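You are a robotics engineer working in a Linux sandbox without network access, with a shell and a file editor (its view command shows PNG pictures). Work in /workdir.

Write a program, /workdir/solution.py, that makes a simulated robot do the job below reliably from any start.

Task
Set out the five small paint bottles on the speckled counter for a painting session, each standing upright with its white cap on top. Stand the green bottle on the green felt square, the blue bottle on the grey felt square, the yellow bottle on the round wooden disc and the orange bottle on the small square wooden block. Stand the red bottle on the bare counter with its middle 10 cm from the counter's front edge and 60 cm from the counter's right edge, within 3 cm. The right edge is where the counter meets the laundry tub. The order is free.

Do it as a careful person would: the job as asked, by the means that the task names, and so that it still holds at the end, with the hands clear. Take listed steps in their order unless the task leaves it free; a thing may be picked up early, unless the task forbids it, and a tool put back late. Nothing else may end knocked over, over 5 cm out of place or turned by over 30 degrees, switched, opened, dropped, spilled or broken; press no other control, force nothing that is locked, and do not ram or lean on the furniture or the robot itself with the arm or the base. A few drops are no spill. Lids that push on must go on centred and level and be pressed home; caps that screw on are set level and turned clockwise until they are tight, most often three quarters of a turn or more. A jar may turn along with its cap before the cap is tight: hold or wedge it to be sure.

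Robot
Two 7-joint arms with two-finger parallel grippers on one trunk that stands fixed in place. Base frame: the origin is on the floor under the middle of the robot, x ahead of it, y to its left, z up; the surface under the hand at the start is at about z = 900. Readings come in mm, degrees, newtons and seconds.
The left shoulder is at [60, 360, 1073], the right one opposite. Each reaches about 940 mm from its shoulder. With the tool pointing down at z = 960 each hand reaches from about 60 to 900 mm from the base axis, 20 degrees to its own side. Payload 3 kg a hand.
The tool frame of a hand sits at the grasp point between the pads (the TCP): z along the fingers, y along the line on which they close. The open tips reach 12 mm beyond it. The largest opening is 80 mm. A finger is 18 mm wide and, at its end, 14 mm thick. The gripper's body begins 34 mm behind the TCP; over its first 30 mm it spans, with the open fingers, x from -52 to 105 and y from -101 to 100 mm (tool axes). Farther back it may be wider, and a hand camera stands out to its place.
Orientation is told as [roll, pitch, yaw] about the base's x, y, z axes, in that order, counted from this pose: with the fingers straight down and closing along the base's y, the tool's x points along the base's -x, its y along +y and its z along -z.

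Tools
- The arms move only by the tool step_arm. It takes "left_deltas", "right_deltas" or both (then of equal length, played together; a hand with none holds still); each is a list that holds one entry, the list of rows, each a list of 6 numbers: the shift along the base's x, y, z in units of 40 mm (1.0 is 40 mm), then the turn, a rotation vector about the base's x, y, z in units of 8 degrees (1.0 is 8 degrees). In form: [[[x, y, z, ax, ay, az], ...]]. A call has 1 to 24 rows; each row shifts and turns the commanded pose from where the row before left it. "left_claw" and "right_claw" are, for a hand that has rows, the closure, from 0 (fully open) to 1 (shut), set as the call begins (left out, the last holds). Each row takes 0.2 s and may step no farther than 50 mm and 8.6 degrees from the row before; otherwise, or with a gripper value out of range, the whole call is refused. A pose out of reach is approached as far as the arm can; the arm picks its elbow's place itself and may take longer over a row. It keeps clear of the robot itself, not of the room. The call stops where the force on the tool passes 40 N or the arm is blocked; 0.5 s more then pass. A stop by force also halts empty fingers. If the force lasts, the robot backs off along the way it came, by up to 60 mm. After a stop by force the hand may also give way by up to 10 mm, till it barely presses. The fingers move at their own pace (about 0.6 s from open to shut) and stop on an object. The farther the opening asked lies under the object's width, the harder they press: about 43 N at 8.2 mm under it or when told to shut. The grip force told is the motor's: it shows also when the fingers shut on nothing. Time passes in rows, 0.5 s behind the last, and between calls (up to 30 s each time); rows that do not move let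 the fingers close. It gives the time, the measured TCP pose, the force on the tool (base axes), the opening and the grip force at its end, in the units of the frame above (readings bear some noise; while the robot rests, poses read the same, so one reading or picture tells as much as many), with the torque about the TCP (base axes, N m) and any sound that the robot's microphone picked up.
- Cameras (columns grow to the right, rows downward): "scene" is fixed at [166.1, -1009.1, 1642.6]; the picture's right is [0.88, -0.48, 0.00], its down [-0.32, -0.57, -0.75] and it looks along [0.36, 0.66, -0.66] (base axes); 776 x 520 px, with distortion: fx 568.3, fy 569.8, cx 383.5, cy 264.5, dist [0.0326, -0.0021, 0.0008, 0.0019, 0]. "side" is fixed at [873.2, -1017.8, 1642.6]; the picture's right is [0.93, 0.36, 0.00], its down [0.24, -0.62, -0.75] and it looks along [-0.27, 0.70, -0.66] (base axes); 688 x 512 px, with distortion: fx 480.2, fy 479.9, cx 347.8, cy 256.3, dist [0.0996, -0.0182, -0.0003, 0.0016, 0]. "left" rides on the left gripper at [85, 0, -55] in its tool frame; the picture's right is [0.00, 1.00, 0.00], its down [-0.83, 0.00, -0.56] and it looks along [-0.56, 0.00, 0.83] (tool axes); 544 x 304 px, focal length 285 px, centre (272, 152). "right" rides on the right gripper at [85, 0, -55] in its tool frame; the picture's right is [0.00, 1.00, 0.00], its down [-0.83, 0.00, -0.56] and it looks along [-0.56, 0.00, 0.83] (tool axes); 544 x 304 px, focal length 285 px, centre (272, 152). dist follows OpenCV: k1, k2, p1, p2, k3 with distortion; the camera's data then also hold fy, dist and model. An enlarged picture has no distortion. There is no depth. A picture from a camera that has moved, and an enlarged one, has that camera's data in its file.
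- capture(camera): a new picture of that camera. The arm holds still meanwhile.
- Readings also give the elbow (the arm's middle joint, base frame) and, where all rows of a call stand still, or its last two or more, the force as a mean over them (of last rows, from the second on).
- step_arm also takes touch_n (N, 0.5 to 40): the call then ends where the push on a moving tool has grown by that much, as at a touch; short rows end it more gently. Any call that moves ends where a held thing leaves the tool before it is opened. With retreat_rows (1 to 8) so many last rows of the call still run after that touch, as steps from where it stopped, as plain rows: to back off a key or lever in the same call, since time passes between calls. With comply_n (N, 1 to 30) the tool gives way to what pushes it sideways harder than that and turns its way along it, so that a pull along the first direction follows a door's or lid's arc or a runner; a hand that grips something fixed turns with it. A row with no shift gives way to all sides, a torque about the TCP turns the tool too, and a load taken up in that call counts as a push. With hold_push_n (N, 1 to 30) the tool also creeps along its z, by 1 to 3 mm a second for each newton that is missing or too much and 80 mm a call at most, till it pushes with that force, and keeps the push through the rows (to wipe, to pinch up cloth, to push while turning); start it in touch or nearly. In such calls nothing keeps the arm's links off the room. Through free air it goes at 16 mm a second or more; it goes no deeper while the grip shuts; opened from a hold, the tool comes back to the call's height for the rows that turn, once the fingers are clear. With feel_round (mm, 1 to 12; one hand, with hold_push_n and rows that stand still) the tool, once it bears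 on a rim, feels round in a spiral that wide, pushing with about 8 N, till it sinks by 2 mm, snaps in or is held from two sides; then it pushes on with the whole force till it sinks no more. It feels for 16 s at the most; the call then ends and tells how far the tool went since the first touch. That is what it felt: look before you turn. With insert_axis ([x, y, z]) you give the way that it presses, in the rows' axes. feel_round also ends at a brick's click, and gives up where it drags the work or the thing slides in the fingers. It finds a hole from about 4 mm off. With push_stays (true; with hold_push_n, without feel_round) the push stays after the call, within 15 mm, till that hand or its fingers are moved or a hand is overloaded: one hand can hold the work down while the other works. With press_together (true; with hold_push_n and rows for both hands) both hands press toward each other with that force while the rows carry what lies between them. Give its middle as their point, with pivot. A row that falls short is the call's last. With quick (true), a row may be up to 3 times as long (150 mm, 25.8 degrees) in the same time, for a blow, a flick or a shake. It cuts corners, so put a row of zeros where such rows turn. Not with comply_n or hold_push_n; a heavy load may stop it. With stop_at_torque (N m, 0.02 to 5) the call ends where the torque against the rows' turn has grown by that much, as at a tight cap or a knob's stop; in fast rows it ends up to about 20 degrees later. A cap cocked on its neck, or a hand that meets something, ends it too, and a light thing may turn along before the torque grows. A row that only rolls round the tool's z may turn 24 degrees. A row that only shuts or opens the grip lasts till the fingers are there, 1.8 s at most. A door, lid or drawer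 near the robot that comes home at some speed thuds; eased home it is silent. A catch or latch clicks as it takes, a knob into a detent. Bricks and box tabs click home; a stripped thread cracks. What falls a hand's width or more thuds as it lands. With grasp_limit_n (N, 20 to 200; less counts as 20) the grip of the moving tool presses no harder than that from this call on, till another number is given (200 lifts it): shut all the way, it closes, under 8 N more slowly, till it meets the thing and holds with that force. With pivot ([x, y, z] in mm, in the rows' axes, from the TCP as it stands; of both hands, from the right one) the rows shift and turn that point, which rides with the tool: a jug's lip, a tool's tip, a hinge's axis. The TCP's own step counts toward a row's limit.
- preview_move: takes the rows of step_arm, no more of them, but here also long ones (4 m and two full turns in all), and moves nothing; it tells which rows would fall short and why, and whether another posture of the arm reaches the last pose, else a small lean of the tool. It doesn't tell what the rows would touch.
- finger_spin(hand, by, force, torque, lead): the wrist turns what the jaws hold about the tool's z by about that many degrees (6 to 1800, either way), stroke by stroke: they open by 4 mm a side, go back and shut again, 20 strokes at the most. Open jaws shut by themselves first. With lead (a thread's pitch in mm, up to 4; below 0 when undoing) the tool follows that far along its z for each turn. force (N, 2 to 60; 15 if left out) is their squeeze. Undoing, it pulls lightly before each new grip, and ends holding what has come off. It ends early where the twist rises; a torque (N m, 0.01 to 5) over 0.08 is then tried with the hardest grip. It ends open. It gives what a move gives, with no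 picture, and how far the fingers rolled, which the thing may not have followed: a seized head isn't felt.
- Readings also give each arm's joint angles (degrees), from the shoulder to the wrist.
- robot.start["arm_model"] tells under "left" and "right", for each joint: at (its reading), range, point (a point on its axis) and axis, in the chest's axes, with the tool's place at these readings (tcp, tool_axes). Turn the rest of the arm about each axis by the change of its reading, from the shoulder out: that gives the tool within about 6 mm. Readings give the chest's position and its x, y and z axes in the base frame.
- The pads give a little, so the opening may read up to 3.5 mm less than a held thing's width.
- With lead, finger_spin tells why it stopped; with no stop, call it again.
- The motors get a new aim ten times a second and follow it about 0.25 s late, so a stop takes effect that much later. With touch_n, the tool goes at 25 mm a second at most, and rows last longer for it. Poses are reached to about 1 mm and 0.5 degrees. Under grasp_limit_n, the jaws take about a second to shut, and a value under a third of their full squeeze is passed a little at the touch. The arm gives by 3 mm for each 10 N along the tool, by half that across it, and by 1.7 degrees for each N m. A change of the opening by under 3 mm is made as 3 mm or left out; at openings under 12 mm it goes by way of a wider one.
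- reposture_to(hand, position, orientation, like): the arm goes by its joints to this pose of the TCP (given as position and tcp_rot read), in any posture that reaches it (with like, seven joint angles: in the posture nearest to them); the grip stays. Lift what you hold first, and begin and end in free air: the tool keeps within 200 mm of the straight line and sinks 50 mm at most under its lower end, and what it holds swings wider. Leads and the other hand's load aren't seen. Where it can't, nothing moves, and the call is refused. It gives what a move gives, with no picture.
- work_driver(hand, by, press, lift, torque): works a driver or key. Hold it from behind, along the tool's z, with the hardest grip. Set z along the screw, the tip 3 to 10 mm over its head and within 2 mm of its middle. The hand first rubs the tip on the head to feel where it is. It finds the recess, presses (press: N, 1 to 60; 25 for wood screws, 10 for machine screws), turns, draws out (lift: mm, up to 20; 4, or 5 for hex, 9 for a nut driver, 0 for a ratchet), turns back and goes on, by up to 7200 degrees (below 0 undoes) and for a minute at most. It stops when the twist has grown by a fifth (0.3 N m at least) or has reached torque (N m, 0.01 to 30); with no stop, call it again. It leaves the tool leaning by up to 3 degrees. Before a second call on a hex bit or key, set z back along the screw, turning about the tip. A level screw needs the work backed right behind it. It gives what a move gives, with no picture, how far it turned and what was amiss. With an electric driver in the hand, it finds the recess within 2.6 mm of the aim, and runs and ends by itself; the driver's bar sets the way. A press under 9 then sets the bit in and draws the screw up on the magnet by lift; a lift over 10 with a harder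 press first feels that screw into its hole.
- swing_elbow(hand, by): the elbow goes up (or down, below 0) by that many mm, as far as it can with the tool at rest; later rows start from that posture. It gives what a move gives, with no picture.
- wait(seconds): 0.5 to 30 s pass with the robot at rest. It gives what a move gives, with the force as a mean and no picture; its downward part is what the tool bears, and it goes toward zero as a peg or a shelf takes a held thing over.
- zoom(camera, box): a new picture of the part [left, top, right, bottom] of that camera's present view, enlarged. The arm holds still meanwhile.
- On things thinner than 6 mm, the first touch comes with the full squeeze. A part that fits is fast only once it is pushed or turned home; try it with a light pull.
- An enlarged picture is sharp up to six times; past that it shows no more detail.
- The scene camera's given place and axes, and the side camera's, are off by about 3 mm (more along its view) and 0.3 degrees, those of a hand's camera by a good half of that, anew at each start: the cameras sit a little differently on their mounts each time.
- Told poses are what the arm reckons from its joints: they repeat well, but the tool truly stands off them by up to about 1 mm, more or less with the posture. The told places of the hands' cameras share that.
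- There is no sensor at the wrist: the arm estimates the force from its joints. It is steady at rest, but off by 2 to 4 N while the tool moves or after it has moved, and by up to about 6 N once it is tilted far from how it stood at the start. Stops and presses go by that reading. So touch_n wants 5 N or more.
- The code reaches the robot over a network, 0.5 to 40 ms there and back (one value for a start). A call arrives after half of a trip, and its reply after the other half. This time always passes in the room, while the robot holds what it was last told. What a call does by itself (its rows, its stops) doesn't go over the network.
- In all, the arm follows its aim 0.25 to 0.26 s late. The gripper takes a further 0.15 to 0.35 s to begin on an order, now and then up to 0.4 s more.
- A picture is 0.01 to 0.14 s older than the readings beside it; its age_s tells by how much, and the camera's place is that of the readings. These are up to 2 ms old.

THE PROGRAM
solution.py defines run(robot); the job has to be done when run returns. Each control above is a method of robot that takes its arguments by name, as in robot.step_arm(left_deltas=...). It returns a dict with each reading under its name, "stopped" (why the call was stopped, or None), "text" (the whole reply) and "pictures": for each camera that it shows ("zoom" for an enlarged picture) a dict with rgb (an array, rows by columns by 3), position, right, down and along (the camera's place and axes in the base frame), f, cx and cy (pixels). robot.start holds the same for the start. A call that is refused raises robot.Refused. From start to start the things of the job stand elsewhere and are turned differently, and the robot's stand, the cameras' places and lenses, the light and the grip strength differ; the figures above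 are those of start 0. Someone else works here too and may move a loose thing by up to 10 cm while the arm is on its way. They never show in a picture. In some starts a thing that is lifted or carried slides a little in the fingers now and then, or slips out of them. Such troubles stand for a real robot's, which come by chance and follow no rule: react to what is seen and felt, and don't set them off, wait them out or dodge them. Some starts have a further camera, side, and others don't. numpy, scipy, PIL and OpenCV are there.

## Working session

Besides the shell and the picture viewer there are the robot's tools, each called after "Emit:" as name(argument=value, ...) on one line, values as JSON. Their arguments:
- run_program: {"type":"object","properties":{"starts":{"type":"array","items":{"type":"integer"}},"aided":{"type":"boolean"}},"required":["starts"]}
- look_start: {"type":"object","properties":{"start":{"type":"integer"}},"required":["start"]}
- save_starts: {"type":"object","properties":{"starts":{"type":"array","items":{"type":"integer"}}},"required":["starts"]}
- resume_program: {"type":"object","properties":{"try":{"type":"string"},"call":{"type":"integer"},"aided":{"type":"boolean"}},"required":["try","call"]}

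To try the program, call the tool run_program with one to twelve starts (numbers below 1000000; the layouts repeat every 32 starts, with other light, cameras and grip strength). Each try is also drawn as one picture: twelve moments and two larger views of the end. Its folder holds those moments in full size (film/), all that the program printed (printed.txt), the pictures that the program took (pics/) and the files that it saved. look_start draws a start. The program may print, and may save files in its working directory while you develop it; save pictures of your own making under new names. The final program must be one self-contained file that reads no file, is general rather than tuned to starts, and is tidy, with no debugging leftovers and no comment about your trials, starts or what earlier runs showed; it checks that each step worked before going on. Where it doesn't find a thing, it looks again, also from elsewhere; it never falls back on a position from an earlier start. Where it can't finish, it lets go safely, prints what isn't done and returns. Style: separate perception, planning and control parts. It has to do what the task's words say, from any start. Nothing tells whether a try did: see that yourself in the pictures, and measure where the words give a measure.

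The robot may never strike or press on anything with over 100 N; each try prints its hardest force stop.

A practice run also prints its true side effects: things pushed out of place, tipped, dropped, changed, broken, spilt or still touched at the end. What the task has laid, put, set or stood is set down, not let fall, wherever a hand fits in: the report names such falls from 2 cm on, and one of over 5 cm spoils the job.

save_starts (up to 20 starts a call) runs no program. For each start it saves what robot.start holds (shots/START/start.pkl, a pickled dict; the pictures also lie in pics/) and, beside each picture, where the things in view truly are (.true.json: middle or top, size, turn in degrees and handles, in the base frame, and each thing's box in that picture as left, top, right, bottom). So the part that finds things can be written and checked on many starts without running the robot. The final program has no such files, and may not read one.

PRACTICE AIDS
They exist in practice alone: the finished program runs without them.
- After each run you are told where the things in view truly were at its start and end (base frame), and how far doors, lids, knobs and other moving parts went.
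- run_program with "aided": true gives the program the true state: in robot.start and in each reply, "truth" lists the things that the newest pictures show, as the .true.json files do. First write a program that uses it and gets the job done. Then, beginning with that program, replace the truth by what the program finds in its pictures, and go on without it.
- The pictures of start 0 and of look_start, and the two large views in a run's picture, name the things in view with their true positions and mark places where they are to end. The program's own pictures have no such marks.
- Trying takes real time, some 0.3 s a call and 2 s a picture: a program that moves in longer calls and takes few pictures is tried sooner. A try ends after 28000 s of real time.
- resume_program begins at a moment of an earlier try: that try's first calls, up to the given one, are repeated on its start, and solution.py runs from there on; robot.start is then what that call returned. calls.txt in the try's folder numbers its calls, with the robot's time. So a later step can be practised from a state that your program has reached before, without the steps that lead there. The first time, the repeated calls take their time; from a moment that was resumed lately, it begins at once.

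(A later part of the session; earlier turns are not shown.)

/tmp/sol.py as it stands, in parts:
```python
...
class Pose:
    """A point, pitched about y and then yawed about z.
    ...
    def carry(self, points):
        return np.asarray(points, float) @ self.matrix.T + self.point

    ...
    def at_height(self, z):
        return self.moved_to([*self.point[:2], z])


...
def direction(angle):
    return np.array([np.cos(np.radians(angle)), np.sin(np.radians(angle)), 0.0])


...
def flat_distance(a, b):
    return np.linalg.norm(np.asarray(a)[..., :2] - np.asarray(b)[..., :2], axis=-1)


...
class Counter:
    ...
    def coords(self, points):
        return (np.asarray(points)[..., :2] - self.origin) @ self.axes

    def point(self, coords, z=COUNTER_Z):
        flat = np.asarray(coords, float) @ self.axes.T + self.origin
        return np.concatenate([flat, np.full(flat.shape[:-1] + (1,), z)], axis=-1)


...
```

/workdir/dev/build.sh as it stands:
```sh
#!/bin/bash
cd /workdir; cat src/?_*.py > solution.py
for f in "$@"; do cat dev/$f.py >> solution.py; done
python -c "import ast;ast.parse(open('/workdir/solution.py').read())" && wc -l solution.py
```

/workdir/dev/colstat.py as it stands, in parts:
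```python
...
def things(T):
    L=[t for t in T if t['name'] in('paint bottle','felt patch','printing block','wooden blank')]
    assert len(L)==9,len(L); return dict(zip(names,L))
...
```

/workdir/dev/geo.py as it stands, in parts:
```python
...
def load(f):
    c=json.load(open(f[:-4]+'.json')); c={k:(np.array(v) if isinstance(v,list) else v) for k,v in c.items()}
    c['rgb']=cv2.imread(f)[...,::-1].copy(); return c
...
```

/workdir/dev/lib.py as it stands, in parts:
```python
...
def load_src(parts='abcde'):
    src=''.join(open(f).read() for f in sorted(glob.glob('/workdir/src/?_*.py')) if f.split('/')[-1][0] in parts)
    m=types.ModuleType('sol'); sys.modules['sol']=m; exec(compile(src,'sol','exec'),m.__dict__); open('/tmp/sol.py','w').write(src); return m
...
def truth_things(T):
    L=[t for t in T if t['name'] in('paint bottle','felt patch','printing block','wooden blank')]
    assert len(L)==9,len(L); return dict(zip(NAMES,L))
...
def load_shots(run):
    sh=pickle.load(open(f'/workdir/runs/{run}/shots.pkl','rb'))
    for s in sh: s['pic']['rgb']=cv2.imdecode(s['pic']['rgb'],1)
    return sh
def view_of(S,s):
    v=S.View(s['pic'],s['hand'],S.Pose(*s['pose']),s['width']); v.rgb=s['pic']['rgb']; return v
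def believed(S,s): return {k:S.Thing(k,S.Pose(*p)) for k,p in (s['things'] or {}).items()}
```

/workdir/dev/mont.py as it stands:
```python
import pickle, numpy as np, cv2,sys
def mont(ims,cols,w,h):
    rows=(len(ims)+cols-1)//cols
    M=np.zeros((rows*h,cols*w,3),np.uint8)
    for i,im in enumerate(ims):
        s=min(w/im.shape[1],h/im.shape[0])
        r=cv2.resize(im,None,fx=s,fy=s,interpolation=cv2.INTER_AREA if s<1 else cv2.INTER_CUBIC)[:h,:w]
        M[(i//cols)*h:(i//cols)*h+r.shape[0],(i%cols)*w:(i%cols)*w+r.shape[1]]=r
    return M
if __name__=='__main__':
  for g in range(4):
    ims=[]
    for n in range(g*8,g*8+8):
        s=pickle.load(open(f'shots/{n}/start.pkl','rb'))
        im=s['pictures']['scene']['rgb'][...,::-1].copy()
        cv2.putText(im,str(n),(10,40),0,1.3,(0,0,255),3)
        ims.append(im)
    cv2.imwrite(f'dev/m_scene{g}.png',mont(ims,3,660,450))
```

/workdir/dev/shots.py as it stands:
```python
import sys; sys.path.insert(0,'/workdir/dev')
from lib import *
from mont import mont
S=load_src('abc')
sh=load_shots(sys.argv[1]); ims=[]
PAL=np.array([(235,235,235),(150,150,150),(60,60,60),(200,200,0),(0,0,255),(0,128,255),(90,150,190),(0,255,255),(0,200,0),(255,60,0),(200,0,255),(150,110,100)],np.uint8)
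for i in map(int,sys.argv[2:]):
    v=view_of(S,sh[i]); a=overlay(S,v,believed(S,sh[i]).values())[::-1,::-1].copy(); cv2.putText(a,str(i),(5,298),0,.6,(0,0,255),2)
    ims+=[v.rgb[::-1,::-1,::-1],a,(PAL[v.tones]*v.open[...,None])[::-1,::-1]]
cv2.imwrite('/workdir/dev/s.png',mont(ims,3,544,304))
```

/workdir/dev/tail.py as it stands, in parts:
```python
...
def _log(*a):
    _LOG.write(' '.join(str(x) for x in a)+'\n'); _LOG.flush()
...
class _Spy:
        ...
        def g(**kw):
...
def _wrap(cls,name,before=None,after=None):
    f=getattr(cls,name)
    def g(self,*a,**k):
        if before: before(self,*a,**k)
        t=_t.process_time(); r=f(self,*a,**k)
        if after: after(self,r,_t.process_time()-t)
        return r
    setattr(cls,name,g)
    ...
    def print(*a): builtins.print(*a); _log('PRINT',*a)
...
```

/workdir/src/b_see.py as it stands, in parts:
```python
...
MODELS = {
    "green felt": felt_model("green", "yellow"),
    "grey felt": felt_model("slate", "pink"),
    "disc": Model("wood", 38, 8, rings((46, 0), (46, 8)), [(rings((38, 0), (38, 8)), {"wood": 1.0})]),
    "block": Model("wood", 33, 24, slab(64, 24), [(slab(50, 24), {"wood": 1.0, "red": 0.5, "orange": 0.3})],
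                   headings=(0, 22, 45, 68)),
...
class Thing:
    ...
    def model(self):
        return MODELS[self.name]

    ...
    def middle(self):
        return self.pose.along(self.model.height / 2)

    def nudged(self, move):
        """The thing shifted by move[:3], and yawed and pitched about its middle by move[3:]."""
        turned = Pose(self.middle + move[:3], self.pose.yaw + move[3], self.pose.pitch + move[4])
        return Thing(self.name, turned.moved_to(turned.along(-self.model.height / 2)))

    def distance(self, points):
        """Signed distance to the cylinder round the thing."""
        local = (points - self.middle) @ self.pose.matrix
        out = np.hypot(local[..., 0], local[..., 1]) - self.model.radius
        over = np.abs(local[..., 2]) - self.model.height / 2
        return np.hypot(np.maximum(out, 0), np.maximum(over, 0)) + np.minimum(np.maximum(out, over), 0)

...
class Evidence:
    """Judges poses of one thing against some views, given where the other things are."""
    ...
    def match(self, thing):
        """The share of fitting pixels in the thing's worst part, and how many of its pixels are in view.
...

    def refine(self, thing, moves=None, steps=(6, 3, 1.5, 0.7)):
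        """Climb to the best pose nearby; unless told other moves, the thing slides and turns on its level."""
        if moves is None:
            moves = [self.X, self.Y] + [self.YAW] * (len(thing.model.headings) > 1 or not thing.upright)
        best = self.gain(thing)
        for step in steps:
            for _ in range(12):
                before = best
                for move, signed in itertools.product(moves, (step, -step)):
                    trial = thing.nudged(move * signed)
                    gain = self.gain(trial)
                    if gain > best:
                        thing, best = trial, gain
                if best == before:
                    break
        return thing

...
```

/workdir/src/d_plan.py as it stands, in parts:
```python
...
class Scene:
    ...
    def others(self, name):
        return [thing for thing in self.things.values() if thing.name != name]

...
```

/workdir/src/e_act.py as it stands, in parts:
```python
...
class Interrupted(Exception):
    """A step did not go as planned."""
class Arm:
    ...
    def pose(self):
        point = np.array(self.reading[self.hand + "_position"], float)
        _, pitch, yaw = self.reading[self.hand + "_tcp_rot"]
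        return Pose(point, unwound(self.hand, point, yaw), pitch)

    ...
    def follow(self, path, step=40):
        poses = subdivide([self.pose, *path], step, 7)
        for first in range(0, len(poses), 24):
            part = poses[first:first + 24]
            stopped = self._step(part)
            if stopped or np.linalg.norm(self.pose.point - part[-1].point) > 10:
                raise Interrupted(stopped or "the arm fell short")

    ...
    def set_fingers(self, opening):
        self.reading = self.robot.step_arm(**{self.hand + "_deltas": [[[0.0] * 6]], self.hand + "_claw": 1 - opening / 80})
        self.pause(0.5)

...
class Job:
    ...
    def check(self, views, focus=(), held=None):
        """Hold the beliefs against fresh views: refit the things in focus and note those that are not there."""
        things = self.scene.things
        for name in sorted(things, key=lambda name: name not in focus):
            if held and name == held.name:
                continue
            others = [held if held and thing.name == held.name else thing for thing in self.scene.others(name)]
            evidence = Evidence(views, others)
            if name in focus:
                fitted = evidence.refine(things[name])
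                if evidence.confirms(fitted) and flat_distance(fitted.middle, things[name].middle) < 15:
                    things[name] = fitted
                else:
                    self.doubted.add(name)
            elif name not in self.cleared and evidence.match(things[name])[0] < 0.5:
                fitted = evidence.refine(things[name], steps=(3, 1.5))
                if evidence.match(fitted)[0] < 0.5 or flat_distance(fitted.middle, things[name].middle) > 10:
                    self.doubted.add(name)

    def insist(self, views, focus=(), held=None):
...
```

```bash
cd /workdir && cat > dev/ev.py <<'E'
"""errors of bottles at the end + events, from aided runs"""
import sys,glob,pickle; sys.path.insert(0,'/workdir/dev')
import numpy as np
from lib import truth_things
for d in sorted(sum((glob.glob('/workdir/runs/%s*'%a) for a in sys.argv[1:]),[])):
    sh=pickle.load(open(d+'/shots.pkl','rb')); sc=pickle.load(open(d+'/scene.pkl','rb'))
    L=open(d+'/log.txt').read().split('\n')
    ev=[l[6:].replace('Interrupted: ','').replace('not where expected','nwe') for l in L if l.startswith('PRINT') and 'calls' not in l and 'All five' not in l]
    out=d.split('/')[-1]
    T=[s['truth'] for s in sh if s['truth']]
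    if T:
        ok=[]
        for t in T:
            try: ok.append(truth_things(t))
            except AssertionError: pass
        top=[t for x in T for t in x if t['name']=='dye counter top'][0]; A=np.radians(top['yaw']+90); U=np.array([np.cos(A),np.sin(A)]); V=np.array([-U[1],U[0]])
        e=ok[-1]; g={'green':'green felt','blue':'grey felt','yellow':'disc','orange':'block'}
        err={k:np.linalg.norm(np.subtract(e[k]['centre'],e[v]['centre'])[:2]) for k,v in g.items()}
        err['red']=np.linalg.norm(e['red']['centre'][:2]-(top['top'][:2]-20*U-20*V))
        out+=' '+' '.join('%s%.0f/z%.0f'%(k[0],v,e[k]['centre'][2]-900) for k,v in err.items())
        mv=[(k,round(np.linalg.norm(np.subtract(e[k]['centre'],ok[0][k]['centre'])))) for k in g.values()]
        out+=' '+str([m for m in mv if m[1]>1] or '')
    print(out,ev or '')
E
python dev/ev.py 009; grep -v "^   #" runs/009_start0/log.txt | cut -c1-420; grep -B3 PRINT runs/009_start0/log.txt | grep shot; grep -B3 PRINT runs/009_start2/log.txt | cut -c1-200
```

```text
009_start0 g2/z55 b1/z55 y1/z57 o4/z73 r5/z49  ['nwe: block', 'nwe: green']
009_start1 g3/z55 b2/z55 y0/z57 o3/z73 r4/z49  
009_start14 g1/z55 b0/z55 y3/z57 o1/z73 r2/z49  
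009_start2 g1/z55 b1/z55 y1/z57 o1/z73 r4/z49  ['nwe: green']
009_start3 g1/z55 b2/z55 y1/z57 o3/z73 r4/z49  
009_start5 g1/z55 b1/z55 y1/z57 o2/z73 r5/z49  
009_start6 g1/z55 b1/z55 y2/z57 o3/z73 r4/z49  
009_start7 g1/z55 b0/z55 y1/z57 o4/z73 r2/z49  
SURVEY cpu 29 Counter(origin=array([ 524.77046979, -778.95248003]), heading=np.float64(-0.09999999999999831)) True (np.float64(87.65187446449326), np.float64(1185.2514244543738)) green felt(173,1044,z900,y93,p0) grey felt(57,1027,z900,y105,p0) disc(106,444,z900,y0,p0) block(102,857,z900,y96,p0) yellow(54,528,z900,y0,p0) green(32,934,z900,y0,p0) blue(191,958,z900,y0,p0) red(84,792,z900,y0,p0) orange(127,535,z900,y0,p0
CHOSE cpu 1.4 ('green', 'left', Grip(along=73, pitch=0), '[558 155 973 y-20 p0]', '[699 265 979 y-20 p0]', 'z1024', array([94., 27.]))
CHOSE cpu 1.2 ('yellow', 'right', Grip(along=73, pitch=0), '[579 -251 973 y20 p0]', '[632 -335 981 y40 p0]', 'z1026', array([29., 28.]))
PRINT Interrupted: not where expected: block
FIND_AGAIN {'yellow', 'block'}
FOUND cpu 1 green felt(171,1046,z900,y92,p0) grey felt(57,1027,z900,y105,p0) disc(107,447,z900,y0,p0) block(102,858,z900,y97,p0) yellow(54,528,z900,y0,p0) green(175,1043,z906,y0,p0) blue(191,958,z900,y0,p0) red(84,792,z900,y0,p0) orange(127,535,z900,y0,p0)
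CHOSE cpu 1.3 ('yellow', 'right', Grip(along=73, pitch=0), '[580 -251 973 y20 p0]', '[632 -332 981 y40 p0]', 'z1026', array([27., 28.]))
CHOSE cpu 1.0 ('red', 'right', Grip(along=73, pitch=0), '[610 13 973 y70 p0]', '[626 -179 973 y70 p0]', 'z1018', array([79., 20.]))
PRINT Interrupted: not where expected: green
FIND_AGAIN {'green'}
FOUND cpu 0 green felt(171,1046,z900,y92,p0) grey felt(57,1027,z900,y105,p0) disc(106,447,z900,y0,p0) block(102,858,z900,y97,p0) yellow(108,448,z908,y0,p0) green(176,1043,z906,y0,p0) blue(191,958,z900,y0,p0) red(84,792,z900,y0,p0) orange(127,535,z900,y0,p0)
CHOSE cpu 1.1 ('red', 'right', Grip(along=73, pitch=0), '[610 13 973 y70 p0]', '[626 -179 973 y70 p0]', 'z1018', array([79., 20.]))
CHOSE cpu 0.4 ('blue', 'left', Grip(along=73, pitch=0), '[717 179 973 y-40 p0]', '[583 248 979 y-60 p0]', 'z1024', array([20., 26.]))
CHOSE cpu 0.2 ('orange', 'right', Grip(along=73, pitch=0), '[653 -244 973 y-50 p0]', '[628 79 997 y-20 p0]', 'z1042', array([  9., 117.]))
CHOSE cpu 0.0 None
INSPECTED set() green felt(173,1044,z900,y93,p0) grey felt(57,1027,z900,y106,p0) disc(107,443,z900,y0,p0) block(102,857,z900,y97,p0) yellow(108,445,z908,y0,p0) green(176,1043,z906,y0,p0) blue(58,1026,z906,y0,p0) red(99,600,z900,y0,p0) orange(106,855,z924,y0,p0)
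CHOSE cpu 0.0 None
PRINT All five bottles stand on their places.
PRINT calls 222 shots 58 clock 307.7 cpu 41
   #130 shot 33 right
   #132 shot 34 right
   #222 shot 57 left
PRINT calls 222 shots 58 clock 307.7 cpu 41
   #138 t209 right 18 rows  -> [621.4, -189.2, 1042.4] [0.0, 0.1, 0.1] w 30.4 F [-0.6, 0.3, 0.4]  
   #139 t210 right 4 rows  -> [621.6, -189.0, 1013.8] [0.0, 0.1, 0.2] w 30.4 F [0.1, 0.0, -1.5]  
   #140 t215 right 24 rows {'touch_n': 6} -> [622.2, -188.8, 974.3] [0.0, 0.1, 0.2] w 30.4 F [-0.3, 1.3, 1.1] stopped in row 23 (right hand): the force on the tool changed by as much as was asked; the
PRINT Interrupted: not where expected: green
--
   #204 shot 51 left
INSPECTED set() green felt(199,1045,z900,y90,p0) grey felt(74,1050,z900,y29,p0) disc(57,430,z900,y0,p0) block(209,651,z900,y-2,p0) yellow(57,430,z908,y0,p0) green(200,1043,z906,y0,p0) blue(76,1050,z90
CHOSE cpu 0.0 None
PRINT All five bottles stand on their places.
PRINT calls 204 shots 52 clock 283.6 cpu 37
```

```bash
cd /workdir && grep -n -B14 -A3 "PRINT Int" runs/009_start0/log.txt | cut -c1-190 | head -60; grep -n -B14 -A1 "PRINT Int" runs/009_start2/log.txt | cut -c1-190
```

```text
55-   #68 t100 right 1 rows {'right_claw': 0.25} -> [330.2, -499.4, 1250.1] [0.3, -0.1, -0.3] w 60.0 F [-0.5, 0.8, 0.0]  
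56-   #70 t104 right 11 rows  -> [578.8, -250.8, 1126.3] [-0.1, 0.2, 19.9] w 60.0 F [-0.1, -1.7, -0.5]  
57-   #71 shot 20 right
58-   #72 t106 right 4 rows  -> [579.2, -251.8, 1034.2] [0.1, 0.0, 19.9] w 60.0 F [-0.4, 0.0, -1.9]  
59-   #73 shot 21 right
60-   #74 t106 right 1 rows  -> [580.0, -249.9, 1032.6] [0.1, 0.0, 19.9] w 60.0 F [0.0, -0.3, -0.4]  
61-   #75 t109 right 12 rows {'touch_n': 8} -> [580.6, -249.7, 972.6] [0.1, 0.0, 20.4] w 60.0 F [-1.0, -0.9, -1.0]  
62-   #76 t111 right 1 rows {'right_claw': 1.0} -> [580.5, -249.8, 972.5] [-0.2, -0.2, 20.4] w 30.4 F [-1.6, -0.3, -1.6]  
63-   #78 t114 right 5 rows  -> [580.1, -250.0, 1025.4] [0.2, 0.1, 20.4] w 30.2 F [-0.3, -0.7, -1.5]  
64-   #79 t116 right 9 rows  -> [632.3, -334.9, 1027.1] [-0.1, -0.5, 39.8] w 30.2 F [-0.3, -0.4, -1.2]  
65-   #80 shot 22 right
66-   #82 t121 right 12 rows  -> [578.5, -251.8, 1025.6] [0.0, 0.4, 20.3] w 30.2 F [-0.3, 1.0, -0.8]  
67-   #83 t122 right 3 rows  -> [580.7, -249.7, 1013.2] [0.0, -0.3, 20.3] w 30.2 F [0.0, -0.2, -0.6]  
68-   #84 t127 right 24 rows {'touch_n': 6} -> [581.1, -249.5, 972.8] [0.0, -0.3, 20.3] w 30.2 F [-1.1, 0.1, -0.4] stopped in row 24 (right hand): the force on the tool changed by as much as
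69:PRINT Interrupted: not where expected: block
70-   #85 t128 right 24 rows {'touch_n': 6} -> [581.1, -249.4, 972.8] [0.0, -0.3, 20.3] w 30.2 F [-1.6, 0.6, -0.4] stopped in row 3 (right hand): the force on the tool changed by as much as 
71-   #86 t129 right 1 rows {'right_claw': 0.25} -> [581.1, -249.4, 972.8] [0.0, -0.3, 20.3] w 60.3 F [-1.6, 0.6, -0.3]  
72-   #88 t132 right 5 rows  -> [580.5, -249.5, 1032.7] [0.0, -0.3, 20.3] w 60.3 F [-0.8, -0.1, 0.7]  
--
97-   #117 t166 right 1 rows {'right_claw': 1.0} -> [580.9, -248.7, 974.1] [-0.2, 0.4, 20.3] w 30.2 F [-0.2, -0.6, -0.9]  
98-   #119 t169 right 5 rows  -> [580.2, -249.1, 1025.6] [0.1, 0.1, 20.3] w 30.2 F [-1.3, -1.0, -1.8]  
99-   #120 t171 right 9 rows  -> [632.8, -331.8, 1026.4] [0.0, 0.0, 39.9] w 30.2 F [-1.1, -0.4, -0.9]  
100-   #121 shot 31 right
101-   #122 t172 right 2 rows  -> [631.7, -332.4, 1021.3] [-0.1, 0.0, 39.9] w 30.2 F [0.8, 1.9, 0.0]  
102-   #123 t178 right 24 rows {'touch_n': 6} -> [632.4, -332.1, 982.1] [-0.1, 0.0, 39.9] w 30.2 F [0.0, -0.8, 0.3] stopped in row 24 (right hand): the force on the tool changed by as much a
103-   #124 t179 right 1 rows {'right_claw': 0.25} -> [632.4, -332.1, 982.0] [-0.1, 0.0, 39.9] w 60.2 F [-0.3, -0.8, 0.1]  
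104-   #126 t181 right 5 rows  -> [631.0, -332.3, 1042.0] [-0.1, 0.0, 39.9] w 60.2 F [-0.5, -1.0, -0.8]  
105-   #127 shot 32 right
106-CHOSE cpu 1.0 ('red', 'right', Grip(along=73, pitch=0), '[610 13 973 y70 p0]', '[626 -179 973 y70 p0]', 'z1018', array([79., 20.]))
107-   #129 t185 right 12 rows  -> [610.2, 12.5, 1126.6] [0.2, 0.1, 70.2] w 60.2 F [-0.1, -0.4, -0.9]  
108-   #130 shot 33 right
109-   #131 t187 right 4 rows  -> [610.1, 12.5, 1033.4] [0.2, -0.1, 70.1] w 60.2 F [-2.2, 0.7, 0.9]  
110-   #132 shot 34 right
111:PRINT Interrupted: not where expected: green
112-   #133 t188 right 5 rows  -> [609.3, 12.5, 1126.8] [-0.2, 0.0, 70.1] w 60.2 F [-0.4, 0.2, -0.6]  
113-FIND_AGAIN {'green'}
114-   #134 t192 right 17 rows  -> [330.2, -500.3, 1250.1] [-0.1, -0.1, 0.0] w 60.2 F [-2.0, 0.3, -0.1]  
105-CHOSE cpu 0.2 ('orange', 'right', Grip(along=73, pitch=0), '[622 -190 973 y0 p0]', '[687 -75 997 y50 p0]', 'z1042', array([18., 23.]))
106-   #126 t190 right 13 rows  -> [623.0, -189.0, 1126.6] [-0.2, 0.2, -0.2] w 60.3 F [0.5, 0.5, 1.1]  
107-   #127 shot 32 right
108-   #128 t192 right 4 rows  -> [622.5, -190.8, 1033.4] [0.2, -0.3, 0.4] w 60.3 F [-0.5, -0.2, 0.2]  
109-   #129 shot 33 right
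110-   #130 t193 right 1 rows  -> [621.4, -189.1, 1033.1] [-0.1, 0.1, -0.2] w 60.3 F [-0.3, 0.8, 0.5]  
111-   #131 t196 right 13 rows {'touch_n': 8} -> [621.3, -189.1, 973.7] [-0.1, 0.1, -0.1] w 60.3 F [-1.2, 1.2, -0.7]  
112-   #132 t197 right 1 rows {'right_claw': 1.0} -> [621.2, -189.2, 973.7] [-0.1, 0.1, -0.1] w 30.4 F [-1.2, 1.2, -0.8]  
113-   #134 t200 right 6 rows  -> [621.3, -189.3, 1041.4] [-0.1, 0.2, -0.2] w 30.4 F [-2.3, 1.2, -0.8]  
114-   #135 t203 right 10 rows  -> [667.1, -69.3, 1042.7] [0.4, -0.1, 45.1] w 30.4 F [-2.0, 2.3, -2.0]  
115-   #136 shot 34 right
116-   #138 t209 right 18 rows  -> [621.4, -189.2, 1042.4] [0.0, 0.1, 0.1] w 30.4 F [-0.6, 0.3, 0.4]  
117-   #139 t210 right 4 rows  -> [621.6, -189.0, 1013.8] [0.0, 0.1, 0.2] w 30.4 F [0.1, 0.0, -1.5]  
118-   #140 t215 right 24 rows {'touch_n': 6} -> [622.2, -188.8, 974.3] [0.0, 0.1, 0.2] w 30.4 F [-0.3, 1.3, 1.1] stopped in row 23 (right hand): the force on the tool changed by as much as 
119:PRINT Interrupted: not where expected: green
120-   #141 t216 right 24 rows {'touch_n': 6} -> [622.2, -188.9, 974.3] [0.0, 0.1, 0.2] w 30.4 F [-0.6, 1.2, 0.9] stopped in row 3 (right hand): the force on the tool changed by as much as w
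```

```bash
cd /workdir && python dev/shots.py 009_start0 22 34 && cp dev/s.png dev/s1.png && python dev/shots.py 009_start2 34 && python -c "
import cv2,numpy as np
cv2.imwrite('dev/s.png',np.vstack([cv2.imread('dev/s1.png'),cv2.imread('dev/s.png')]))"
```

```text
(no output)
```

View /workdir/dev/s.png

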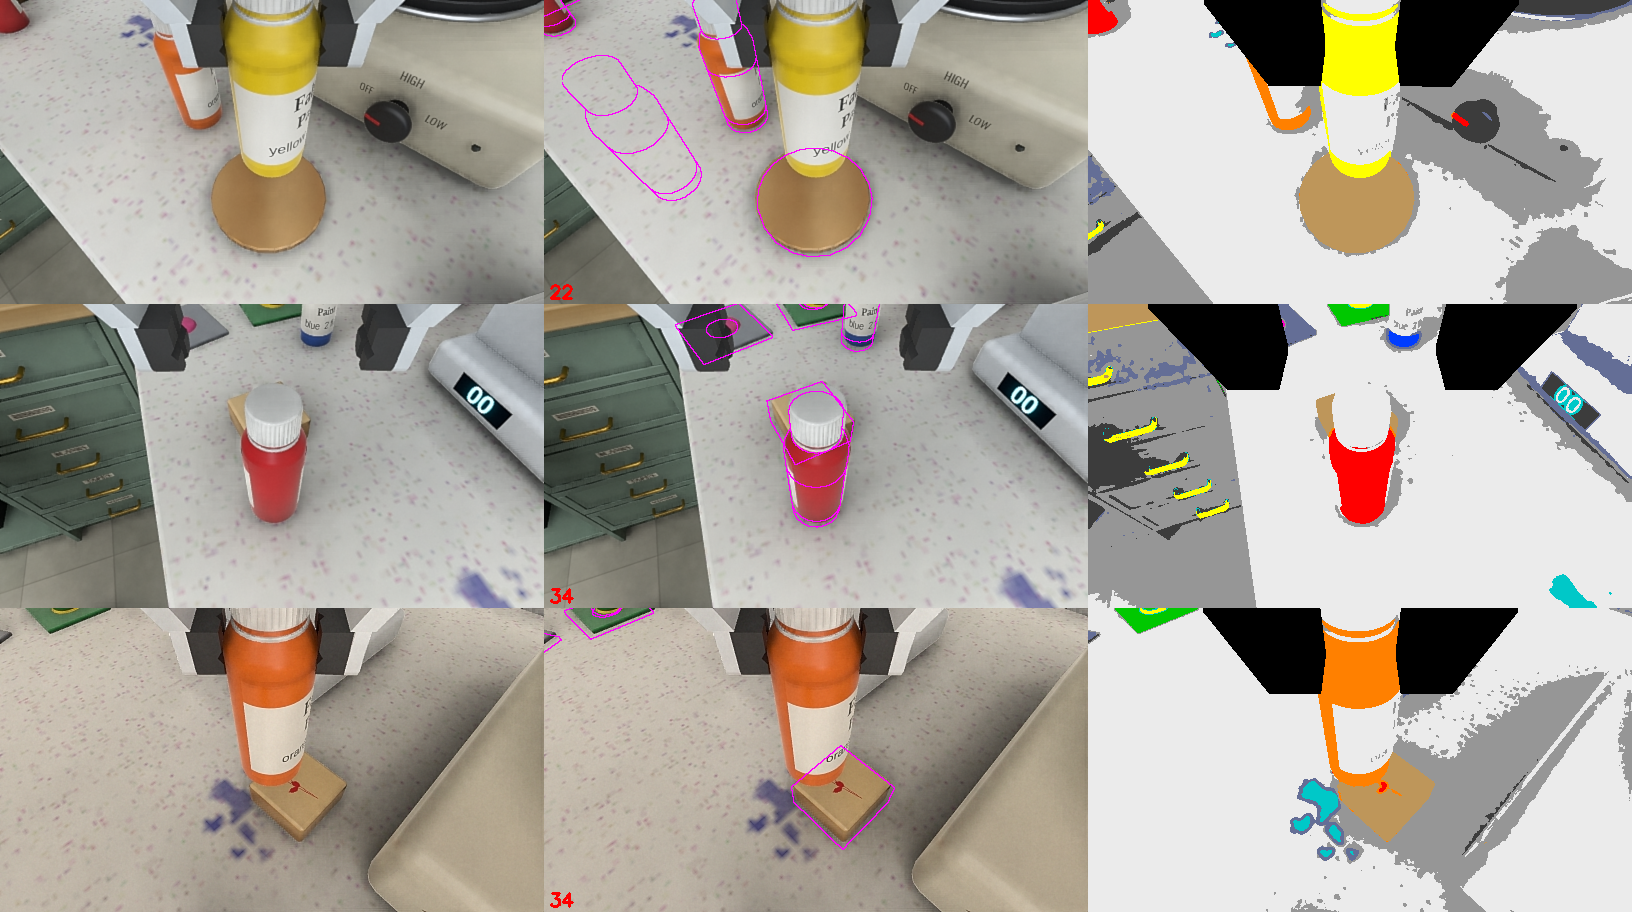

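```bash
cd /workdir && cat > dev/doubts.py <<'E'
import sys; sys.path.insert(0,'/workdir/dev')
from lib import *
S=load_src('abc')
rows=[]
for d in sorted(sum((glob.glob('/workdir/runs/%s*'%a) for a in sys.argv[1:]),[])):
    run=d.split('/')[-1]
    for i,s in enumerate(load_shots(run)):
        if not s['things']: continue
        try: T=truth_things(s['truth'])
        except AssertionError: continue
        v=view_of(S,s); B=believed(S,s); held=None
        for k,t in list(B.items()):
            if np.linalg.norm(t.middle-T[k]['centre'])>12:
                B[k]=S.Thing(k,S.Pose(np.array(T[k]['centre'])-49*S.UP)); held=k
        for k,t in B.items():
            if k==held: continue
            ev=S.Evidence([v],[x for n,x in B.items() if n!=k]); sh,px=ev.match(t)
            if sh<0.65:
                f=ev.refine(t,steps=(3,1.5)); rows.append((px,round(sh,2),round(ev.match(f)[0],2),round(float(S.flat_distance(f.middle,t.middle))),run,i,k))
for r in sorted(rows)[::-1][:25]: print(r)
print(len(rows))
E
python dev/doubts.py 009
```

```text
(4026, 0.63, 0.95, 10, '009_start0', 49, 'yellow')
(3603, 0.63, 0.82, 6, '009_start3', 37, 'blue')
(3202, 0.63, 0.97, 6, '009_start0', 48, 'yellow')
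(2714, 0.63, 0.9, 9, '009_start5', 40, 'red')
(2714, 0.6, 0.81, 6, '009_start3', 36, 'blue')
(2661, 0.64, 0.74, 2, '009_start14', 40, 'blue')
(2125, 0.58, 0.69, 3, '009_start6', 32, 'yellow')
(1781, 0.59, 0.84, 6, '009_start5', 39, 'red')
(1502, 0.65, 0.8, 3, '009_start14', 41, 'green')
(1477, 0.64, 0.8, 5, '009_start2', 51, 'blue')
(1475, 0.62, 0.81, 5, '009_start2', 39, 'blue')
(1408, 0.6, 0.85, 5, '009_start0', 52, 'green')
(1259, 0.59, 0.64, 2, '009_start0', 34, 'block')
(1247, 0.61, 0.63, 3, '009_start0', 39, 'block')
(1226, 0.64, 0.94, 16, '009_start6', 24, 'grey felt')
(1195, 0.43, 0.93, 9, '009_start0', 55, 'yellow')
(833, 0.56, 0.68, 5, '009_start0', 51, 'green')
(722, 0.46, 0.78, 6, '009_start6', 38, 'green')
(710, 0.62, 0.98, 12, '009_start2', 44, 'green felt')
(608, 0.57, 0.97, 6, '009_start2', 49, 'orange')
(596, 0.54, 0.84, 4, '009_start14', 28, 'blue')
(581, 0.56, 0.77, 7, '009_start2', 23, 'green')
(575, 0.62, 0.72, 2, '009_start14', 15, 'green')
(571, 0.6, 0.6, 2, '009_start7', 20, 'yellow')
(547, 0.57, 0.94, 9, '009_start14', 29, 'green')
51
```

```bash
cd /workdir && python - <<'E'
p='src/e_act.py'; s=open(p).read()
s=s.replace('''            elif name not in self.cleared and evidence.match(things[name])[0] < 0.5:
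                fitted = evidence.refine(things[name], steps=(3, 1.5))
                if evidence.match(fitted)[0] < 0.5 or flat_distance(fitted.middle, things[name].middle) > 10:
                    self.doubted.add(name)
''','''            elif name not in self.cleared and evidence.refutes(things[name]):
                fitted = evidence.refine(things[name], steps=(3, 1.5))
                if evidence.refutes(fitted) or flat_distance(fitted.middle, things[name].middle) > 15:
                    self.doubted.add(name)
''')
open(p,'w').write(s)
p='src/b_see.py'; s=open(p).read()
s=s.replace('''    def refine(self, thing,''','''    def refutes(self, thing):
        share, pixels = self.match(thing)
        return share < 0.5 and pixels > 500

    def refine(self, thing,''')
open(p,'w').write(s)
E
cat > dev/sc_topple.py <<'E'

# scenario: let the first two bottles fall over on their way
_rng=None; _left=[0]
def _prepare(job,robot):
    global _rng
    _rng=np.random.default_rng(int(abs(robot.start['left_position'][0]*10))); _left[0]=2
_carry=Job.carry_over
def _drop(self,arm,transfer):
    if _left[0] and transfer.grip.pitch>-40 and self.scene.things[transfer.name].upright and self.attempts[transfer.name]==1 and _rng.random()<0.7:
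        _left[0]-=1
        arm.follow([arm.pose.at_height(transfer.carry[0].point[2])],12)
        k=int(len(transfer.carry)*_rng.uniform(.3,1)); arm.follow(transfer.carry[:max(k,1)],20)
        a=_rng.uniform(0,2*np.pi); p=arm.pose
        arm.reading=arm.robot.step_arm(**{arm.hand+'_deltas':[[[0,0,0,.8*np.cos(a),.8*np.sin(a),0]]*3]})
        arm.set_fingers(80)
        arm.follow([p.at_height(p.point[2]+30)],10); arm.set_fingers(0)
        _log('STAGED drop',transfer.name); raise Interrupted('staged drop')
    return _carry(self,arm,transfer)
Job.carry_over=_drop
E
cat > dev/sc_move.py <<'E'

# scenario: three things are believed to be somewhere else than they are
def _shift(j,r,t):
    rng=np.random.default_rng(int(abs(j.scene.counter.origin[1]*10))); sc=j.scene
    for name in rng.permutation(list(MODELS))[:3]:
        t=sc.things[name]
        for _ in range(200):
            n=t.nudged(np.r_[direction(rng.uniform(0,360))*rng.uniform(12,100),0,0])
            gap=min(flat_distance(n.middle,o.middle)-o.model.radius-n.model.radius for o in sc.others(name))
            if gap>10 and sc.counter.coords(n.middle)[0]>n.model.radius and sc.clutter.distance(n.middle[None])[0]>n.model.radius+10:
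                sc.things[str(name)]=n; print('STAGED move',name,(n.middle-t.middle)[:2].round()); break
_wrap(Job,'survey',after=_shift)
E
dev/build.sh tail sc_topple
```

```text
1400 solution.py
```

Emit:
run_program(starts=[8,9,10,22], aided=true)

```text
start 8: the program ran to its end; ended at 291 s after 212 calls; force stops 0; side effects: none; picture: runs/010_start8/film.png
truly, at the start (base frame, mm): paint bottle middle [561.0, 233.0, 949.0], turned 156.0 degrees; felt patch middle [692.0, 340.0, 903.0], turned -56.0 degrees; paint bottle middle [675.0, 250.0, 949.0], turned 105.0 degrees; felt patch middle [550.0, 320.0, 903.0], turned 0.0 degrees; paint bottle middle [541.0, -200.0, 949.0], turned -150.0 degrees; wooden blank middle [609.0, -313.0, 904.0], turned 0.0 degrees; paint bottle middle [634.0, -171.0, 949.0], turned 32.0 degrees; printing block middle [508.0, 17.0, 912.0], turned 98.0 degrees; paint bottle middle [597.0, 39.0, 949.0], turned -6.0 degrees; dye counter top top [600.0, -110.0, 900.0], turned -90.0 degrees; hot plate dial middle [657.0, -320.0, 939.0], turned to 0.0 degrees (shut 0.0, open 160.0); dye pot middle [810.0, -270.0, 1035.0], turned -90.0 degrees; dye jug middle [570.0, -470.0, 972.0], turned -90.0 degrees; magnifier light middle [562.0, 456.0, 969.0], turned -90.0 degrees; magnifier light switch middle [562.0, 462.0, 920.0], turned to -10.0 degrees (shut -10.0, open 10.0); hot plate middle [802.0, -270.0, 941.0], turned -90.0 degrees
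truly, at the end (base frame, mm): paint bottle middle [695.0, 339.0, 955.0], turned 156.0 degrees; felt patch middle [692.0, 340.0, 903.0], turned -56.0 degrees; paint bottle middle [551.0, 321.0, 955.0], turned 105.0 degrees; felt patch middle [550.0, 320.0, 903.0], turned 0.0 degrees; paint bottle middle [611.0, -315.0, 957.0], turned -97.0 degrees; wooden blank middle [609.0, -313.0, 904.0], turned 0.0 degrees; paint bottle middle [509.0, 16.0, 973.0], turned 32.0 degrees; printing block middle [508.0, 17.0, 912.0], turned 98.0 degrees; paint bottle middle [579.0, -128.0, 949.0], turned -5.0 degrees; dye counter top top [600.0, -110.0, 900.0], turned -90.0 degrees; magnifier light middle [562.0, 456.0, 969.0], turned -90.0 degrees; magnifier light switch middle [562.0, 462.0, 920.0], turned to -10.0 degrees (shut -10.0, open 10.0); spare battery middle [680.0, 440.0, 925.0], turned 0.0 degrees; flat battery middle [680.0, 480.0, 925.0], turned 0.0 degrees; batik wax pot dial middle [752.0, 290.0, 932.0], turned to 0.0 degrees (shut 0.0, open 140.0); batik wax pot middle [835.0, 290.0, 955.0], turned -90.0 degrees
truly, parts that move: hot plate dial turns from 0 (shut) to 160 (open) degrees: 0 at the start, 0 to 0 on the way, 0 at the end; magnifier light switch turns from -10 (shut) to 10 (open) degrees: -10 at the start, -10 to -10 on the way, -10 at the end; ultrasonic cleaner start key slides from 0 (shut) to 3 (open) mm: -0 at the start, -0 to -0 on the way, -0 at the end; batik wax pot dial turns from 0 (shut) to 140 (open) degrees: 0 at the start, 0 to 0 on the way, 0 at the end; ultrasonic cleaner lid turns from 0 (shut) to 95 (open) degrees: -0 at the start, -0 to -0 on the way, -0 at the end; wool wash bottle pump slides from 0 (shut) to 16 (open) mm: -0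 at the start, -0 to -0 on the way, -0 at the end; kettle switch turns from 0 (shut) to 14 (open) degrees: 0 at the start, 0 to 0 on the way, 0 at the end; kettle lid turns from 0 (shut) to 82 (open) degrees: -0 at the start, -0 to -0 on the way, -0 at the end
Interrupted: staged drop
All five bottles stand on their places.
calls 212 shots 53 clock 290.5 cpu 38

start 9: the program ran to its end; ended at 127 s after 95 calls; force stops 0; side effects: paint tipped; paint tipped; paint was dropped, not set down; paint was dropped, not set down; picture: runs/010_start9/film.png
truly, at the start (base frame, mm): paint bottle middle [538.0, 205.0, 949.0], turned 86.0 degrees; felt patch middle [703.0, 358.0, 903.0], turned -72.0 degrees; paint bottle middle [670.0, 230.0, 949.0], turned 0.0 degrees; felt patch middle [566.0, 323.0, 903.0], turned 33.0 degrees; paint bottle middle [545.0, -182.0, 949.0], turned 54.0 degrees; wooden blank middle [525.0, -307.0, 904.0], turned -24.0 degrees; paint bottle middle [634.0, -176.0, 949.0], turned 112.0 degrees; printing block middle [526.0, 116.0, 912.0], turned 154.0 degrees; paint bottle middle [589.0, 33.0, 949.0], turned 21.0 degrees; dye counter top top [600.0, -110.0, 900.0], turned -90.0 degrees; magnifier light middle [562.0, 456.0, 969.0], turned -90.0 degrees; magnifier light switch middle [562.0, 462.0, 920.0], turned to -10.0 degrees (shut -10.0, open 10.0); spare battery middle [680.0, 440.0, 925.0], turned 0.0 degrees; batik wax pot dial middle [752.0, 290.0, 932.0], turned to 0.0 degrees (shut 0.0, open 140.0); flat battery middle [680.0, 480.0, 925.0], turned 0.0 degrees; hot plate dial middle [657.0, -320.0, 939.0], turned to 0.0 degrees (shut 0.0, open 160.0)
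truly, at the end (base frame, mm): paint bottle middle [676.0, 272.0, 916.0], turned 43.0 degrees; felt patch middle [703.0, 358.0, 903.0], turned -72.0 degrees; paint bottle middle [670.0, 229.0, 949.0], turned 0.0 degrees; felt patch middle [566.0, 323.0, 903.0], turned 33.0 degrees; paint bottle middle [570.0, -283.0, 916.0], turned 33.0 degrees; wooden blank middle [524.0, -308.0, 904.0], turned -24.0 degrees; paint bottle middle [634.0, -176.0, 949.0], turned 112.0 degrees; printing block middle [526.0, 116.0, 912.0], turned 154.0 degrees; paint bottle middle [589.0, 33.0, 949.0], turned 21.0 degrees; dye counter top top [600.0, -110.0, 900.0], turned -90.0 degrees; batik wax pot dial middle [752.0, 290.0, 932.0], turned to 0.0 degrees (shut 0.0, open 140.0); spare battery middle [680.0, 440.0, 925.0], turned 0.0 degrees; magnifier light middle [562.0, 456.0, 969.0], turned -90.0 degrees; magnifier light switch middle [562.0, 462.0, 920.0], turned to -10.0 degrees (shut -10.0, open 10.0); flat battery middle [680.0, 480.0, 925.0], turned 0.0 degrees; batik wax pot middle [835.0, 290.0, 955.0], turned -90.0 degrees
truly, parts that move: magnifier light switch turns from -10 (shut) to 10 (open) degrees: -10 at the start, -10 to -10 on the way, -10 at the end; batik wax pot dial turns from 0 (shut) to 140 (open) degrees: 0 at the start, 0 to 0 on the way, 0 at the end; hot plate dial turns from 0 (shut) to 160 (open) degrees: 0 at the start, 0 to 0 on the way, 0 at the end; ultrasonic cleaner start key slides from 0 (shut) to 3 (open) mm: -0 at the start, -0 to -0 on the way, -0 at the end; ultrasonic cleaner lid turns from 0 (shut) to 95 (open) degrees: -0 at the start, -0 to -0 on the way, -0 at the end; wool wash bottle pump slides from 0 (shut) to 16 (open) mm: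 -0 at the start, -0 to -0 on the way, -0 at the end; kettle switch turns from 0 (shut) to 14 (open) degrees: 0 at the start, 0 to 0 on the way, 0 at the end; kettle lid turns from 0 (shut) to 82 (open) degrees: -0 at the start, -0 to -0 on the way, -0 at the end
Interrupted: a move was refused: row 1 steps farther than a row can; nothing moved
Interrupted: a move was refused: row 1 steps farther than a row can; nothing moved
Stopped: a move was refused: row 1 steps farther than a row can; nothing moved
Not done: the yellow bottle is not known to stand on its place.
Not done: the green bottle is not known to stand on its place.
Not done: the blue bottle is not known to stand on its place.
Not done: the red bottle is not known to stand on its place.
Not done: the orange bottle is not known to stand on its place.
calls 95 shots 23 clock 126.5 cpu 33

start 10: the program ran to its end; ended at 87 s after 65 calls; force stops 0; side effects: paint tipped; paint was dropped, not set down; picture: runs/010_start10/film.png
truly, at the start (base frame, mm): paint bottle middle [550.0, 222.0, 949.0], turned -49.0 degrees; felt patch middle [649.0, 347.0, 903.0], turned 175.0 degrees; paint bottle middle [661.0, 221.0, 949.0], turned -155.0 degrees; felt patch middle [540.0, 319.0, 903.0], turned -16.0 degrees; paint bottle middle [562.0, -214.0, 949.0], turned -93.0 degrees; wooden blank middle [581.0, -305.0, 904.0], turned -91.0 degrees; paint bottle middle [620.0, -190.0, 949.0], turned 0.0 degrees; printing block middle [668.0, -33.0, 912.0], turned 85.0 degrees; paint bottle middle [597.0, 64.0, 949.0], turned -117.0 degrees; dye counter top top [600.0, -110.0, 900.0], turned -90.0 degrees; batik wax pot dial middle [752.0, 290.0, 932.0], turned to 0.0 degrees (shut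 0.0, open 140.0); magnifier light middle [562.0, 456.0, 969.0], turned -90.0 degrees; spare battery middle [680.0, 440.0, 925.0], turned 0.0 degrees; magnifier light switch middle [562.0, 462.0, 920.0], turned to -10.0 degrees (shut -10.0, open 10.0); hot plate dial middle [657.0, -320.0, 939.0], turned to 0.0 degrees (shut 0.0, open 160.0); flat battery middle [680.0, 480.0, 925.0], turned 0.0 degrees
truly, at the end (base frame, mm): paint bottle middle [550.0, 222.0, 949.0], turned -49.0 degrees; felt patch middle [649.0, 347.0, 903.0], turned 175.0 degrees; paint bottle middle [586.0, 250.0, 916.0], turned 178.0 degrees; felt patch middle [540.0, 319.0, 903.0], turned -16.0 degrees; paint bottle middle [562.0, -214.0, 949.0], turned -93.0 degrees; wooden blank middle [581.0, -305.0, 904.0], turned -91.0 degrees; paint bottle middle [620.0, -190.0, 949.0], turned 0.0 degrees; printing block middle [668.0, -33.0, 912.0], turned 85.0 degrees; paint bottle middle [597.0, 64.0, 949.0], turned -117.0 degrees; dye counter top top [600.0, -110.0, 900.0], turned -90.0 degrees; batik wax pot dial middle [752.0, 290.0, 932.0], turned to 0.0 degrees (shut 0.0, open 140.0); magnifier light middle [562.0, 456.0, 969.0], turned -90.0 degrees; spare battery middle [680.0, 440.0, 925.0], turned 0.0 degrees; magnifier light switch middle [562.0, 462.0, 920.0], turned to -10.0 degrees (shut -10.0, open 10.0); flat battery middle [680.0, 480.0, 925.0], turned 0.0 degrees; batik wax pot middle [835.0, 290.0, 955.0], turned -90.0 degrees
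truly, parts that move: batik wax pot dial turns from 0 (shut) to 140 (open) degrees: 0 at the start, 0 to 0 on the way, 0 at the end; magnifier light switch turns from -10 (shut) to 10 (open) degrees: -10 at the start, -10 to -10 on the way, -10 at the end; hot plate dial turns from 0 (shut) to 160 (open) degrees: 0 at the start, 0 to 0 on the way, 0 at the end; ultrasonic cleaner start key slides from 0 (shut) to 3 (open) mm: -0 at the start, -0 to -0 on the way, -0 at the end; ultrasonic cleaner lid turns from 0 (shut) to 95 (open) degrees: -0 at the start, -0 to -0 on the way, -0 at the end; wool wash bottle pump slides from 0 (shut) to 16 (open) mm: -0 at the start, -0 to -0 on the way, -0 at the end; kettle switch turns from 0 (shut) to 14 (open) degrees: 0 at the start, 0 to 0 on the way, 0 at the end; kettle lid turns from 0 (shut) to 82 (open) degrees: -0 at the start, -0 to -0 on the way, -0 at the end
Interrupted: a move was refused: row 1 steps farther than a row can; nothing moved
Stopped: a move was refused: row 1 steps farther than a row can; nothing moved
Not done: the yellow bottle is not known to stand on its place.
Not done: the green bottle is not known to stand on its place.
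Not done: the blue bottle is not known to stand on its place.
Not done: the red bottle is not known to stand on its place.
Not done: the orange bottle is not known to stand on its place.
calls 65 shots 18 clock 86.9 cpu 29

start 22: the program ran to its end; ended at 136 s after 101 calls; force stops 0; side effects: paint tipped; paint was dropped, not set down; paint bottle was let fall 8 cm into its place; picture: runs/010_start22/film.png
truly, at the start (base frame, mm): paint bottle middle [472.0, -258.0, 949.0], turned 172.0 degrees; felt patch middle [665.0, -268.0, 903.0], turned 93.0 degrees; paint bottle middle [588.0, -334.0, 949.0], turned 130.0 degrees; felt patch middle [580.0, -198.0, 903.0], turned -45.0 degrees; paint bottle middle [198.0, -551.0, 949.0], turned -45.0 degrees; wooden blank middle [155.0, -648.0, 904.0], turned 102.0 degrees; paint bottle middle [269.0, -608.0, 949.0], turned -45.0 degrees; printing block middle [533.0, -452.0, 912.0], turned -123.0 degrees; paint bottle middle [419.0, -381.0, 949.0], turned 144.0 degrees; dye counter top top [311.0, -537.0, 900.0], turned -135.0 degrees; ultrasonic cleaner start key middle [505.0, -561.0, 942.0], slid to -0.0 (shut 0.0, open 3.0); ultrasonic cleaner lid middle [601.0, -586.0, 999.0], turned to -0.0 degrees (shut 0.0, open 95.0); magnifier light switch middle [688.0, -105.0, 920.0], turned to -10.0 degrees (shut -10.0, open 10.0); magnifier light middle [685.0, -111.0, 969.0], turned -135.0 degrees; ultrasonic cleaner middle [592.0, -578.0, 948.0], turned -135.0 degrees; dye pot middle [347.0, -799.0, 1035.0], turned -135.0 degrees
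truly, at the end (base frame, mm): paint bottle middle [472.0, -258.0, 949.0], turned 172.0 degrees; felt patch middle [665.0, -268.0, 903.0], turned 93.0 degrees; paint bottle middle [581.0, -198.0, 955.0], turned 129.0 degrees; felt patch middle [580.0, -198.0, 903.0], turned -45.0 degrees; paint bottle middle [198.0, -551.0, 949.0], turned -45.0 degrees; wooden blank middle [155.0, -648.0, 904.0], turned 102.0 degrees; paint bottle middle [532.0, -451.0, 973.0], turned -45.0 degrees; printing block middle [533.0, -452.0, 912.0], turned -123.0 degrees; paint bottle middle [318.0, -505.0, 916.0], turned 133.0 degrees; dye counter top top [311.0, -537.0, 900.0], turned -135.0 degrees; hot plate dial middle [203.0, -726.0, 939.0], turned to 0.0 degrees (shut 0.0, open 160.0); ultrasonic cleaner start key middle [505.0, -561.0, 942.0], slid to -0.0 (shut 0.0, open 3.0); dye pot middle [347.0, -799.0, 1035.0], turned -135.0 degrees; hot plate middle [341.0, -794.0, 941.0], turned -135.0 degrees; ultrasonic cleaner lid middle [601.0, -586.0, 999.0], turned to -0.0 degrees (shut 0.0, open 95.0); ultrasonic cleaner middle [592.0, -578.0, 948.0], turned -135.0 degrees
truly, parts that move: ultrasonic cleaner start key slides from 0 (shut) to 3 (open) mm: -0 at the start, -0 to -0 on the way, -0 at the end; ultrasonic cleaner lid turns from 0 (shut) to 95 (open) degrees: -0 at the start, -0 to -0 on the way, -0 at the end; magnifier light switch turns from -10 (shut) to 10 (open) degrees: -10 at the start, -10 to -10 on the way, -10 at the end; batik wax pot dial turns from 0 (shut) to 140 (open) degrees: 0 at the start, 0 to 0 on the way, 0 at the end; label printer print key slides from 0 (shut) to 3 (open) mm: -0 at the start, -0 to -0 on the way, -0 at the end; hot plate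 dial turns from 0 (shut) to 160 (open) degrees: 0 at the start, 0 to 0 on the way, 0 at the end; wool wash bottle pump slides from 0 (shut) to 16 (open) mm: -0 at the start, -0 to -0 on the way, -0 at the end; kettle switch turns from 0 (shut) to 14 (open) degrees: 0 at the start, 0 to 0 on the way, 0 at the end
Interrupted: a move was refused: row 1 steps farther than a row can; nothing moved
Stopped: a move was refused: row 1 steps farther than a row can; nothing moved
Not done: the yellow bottle is not known to stand on its place.
Not done: the green bottle is not known to stand on its place.
Not done: the red bottle is not known to stand on its place.
calls 101 shots 27 clock 136.3 cpu 29
```

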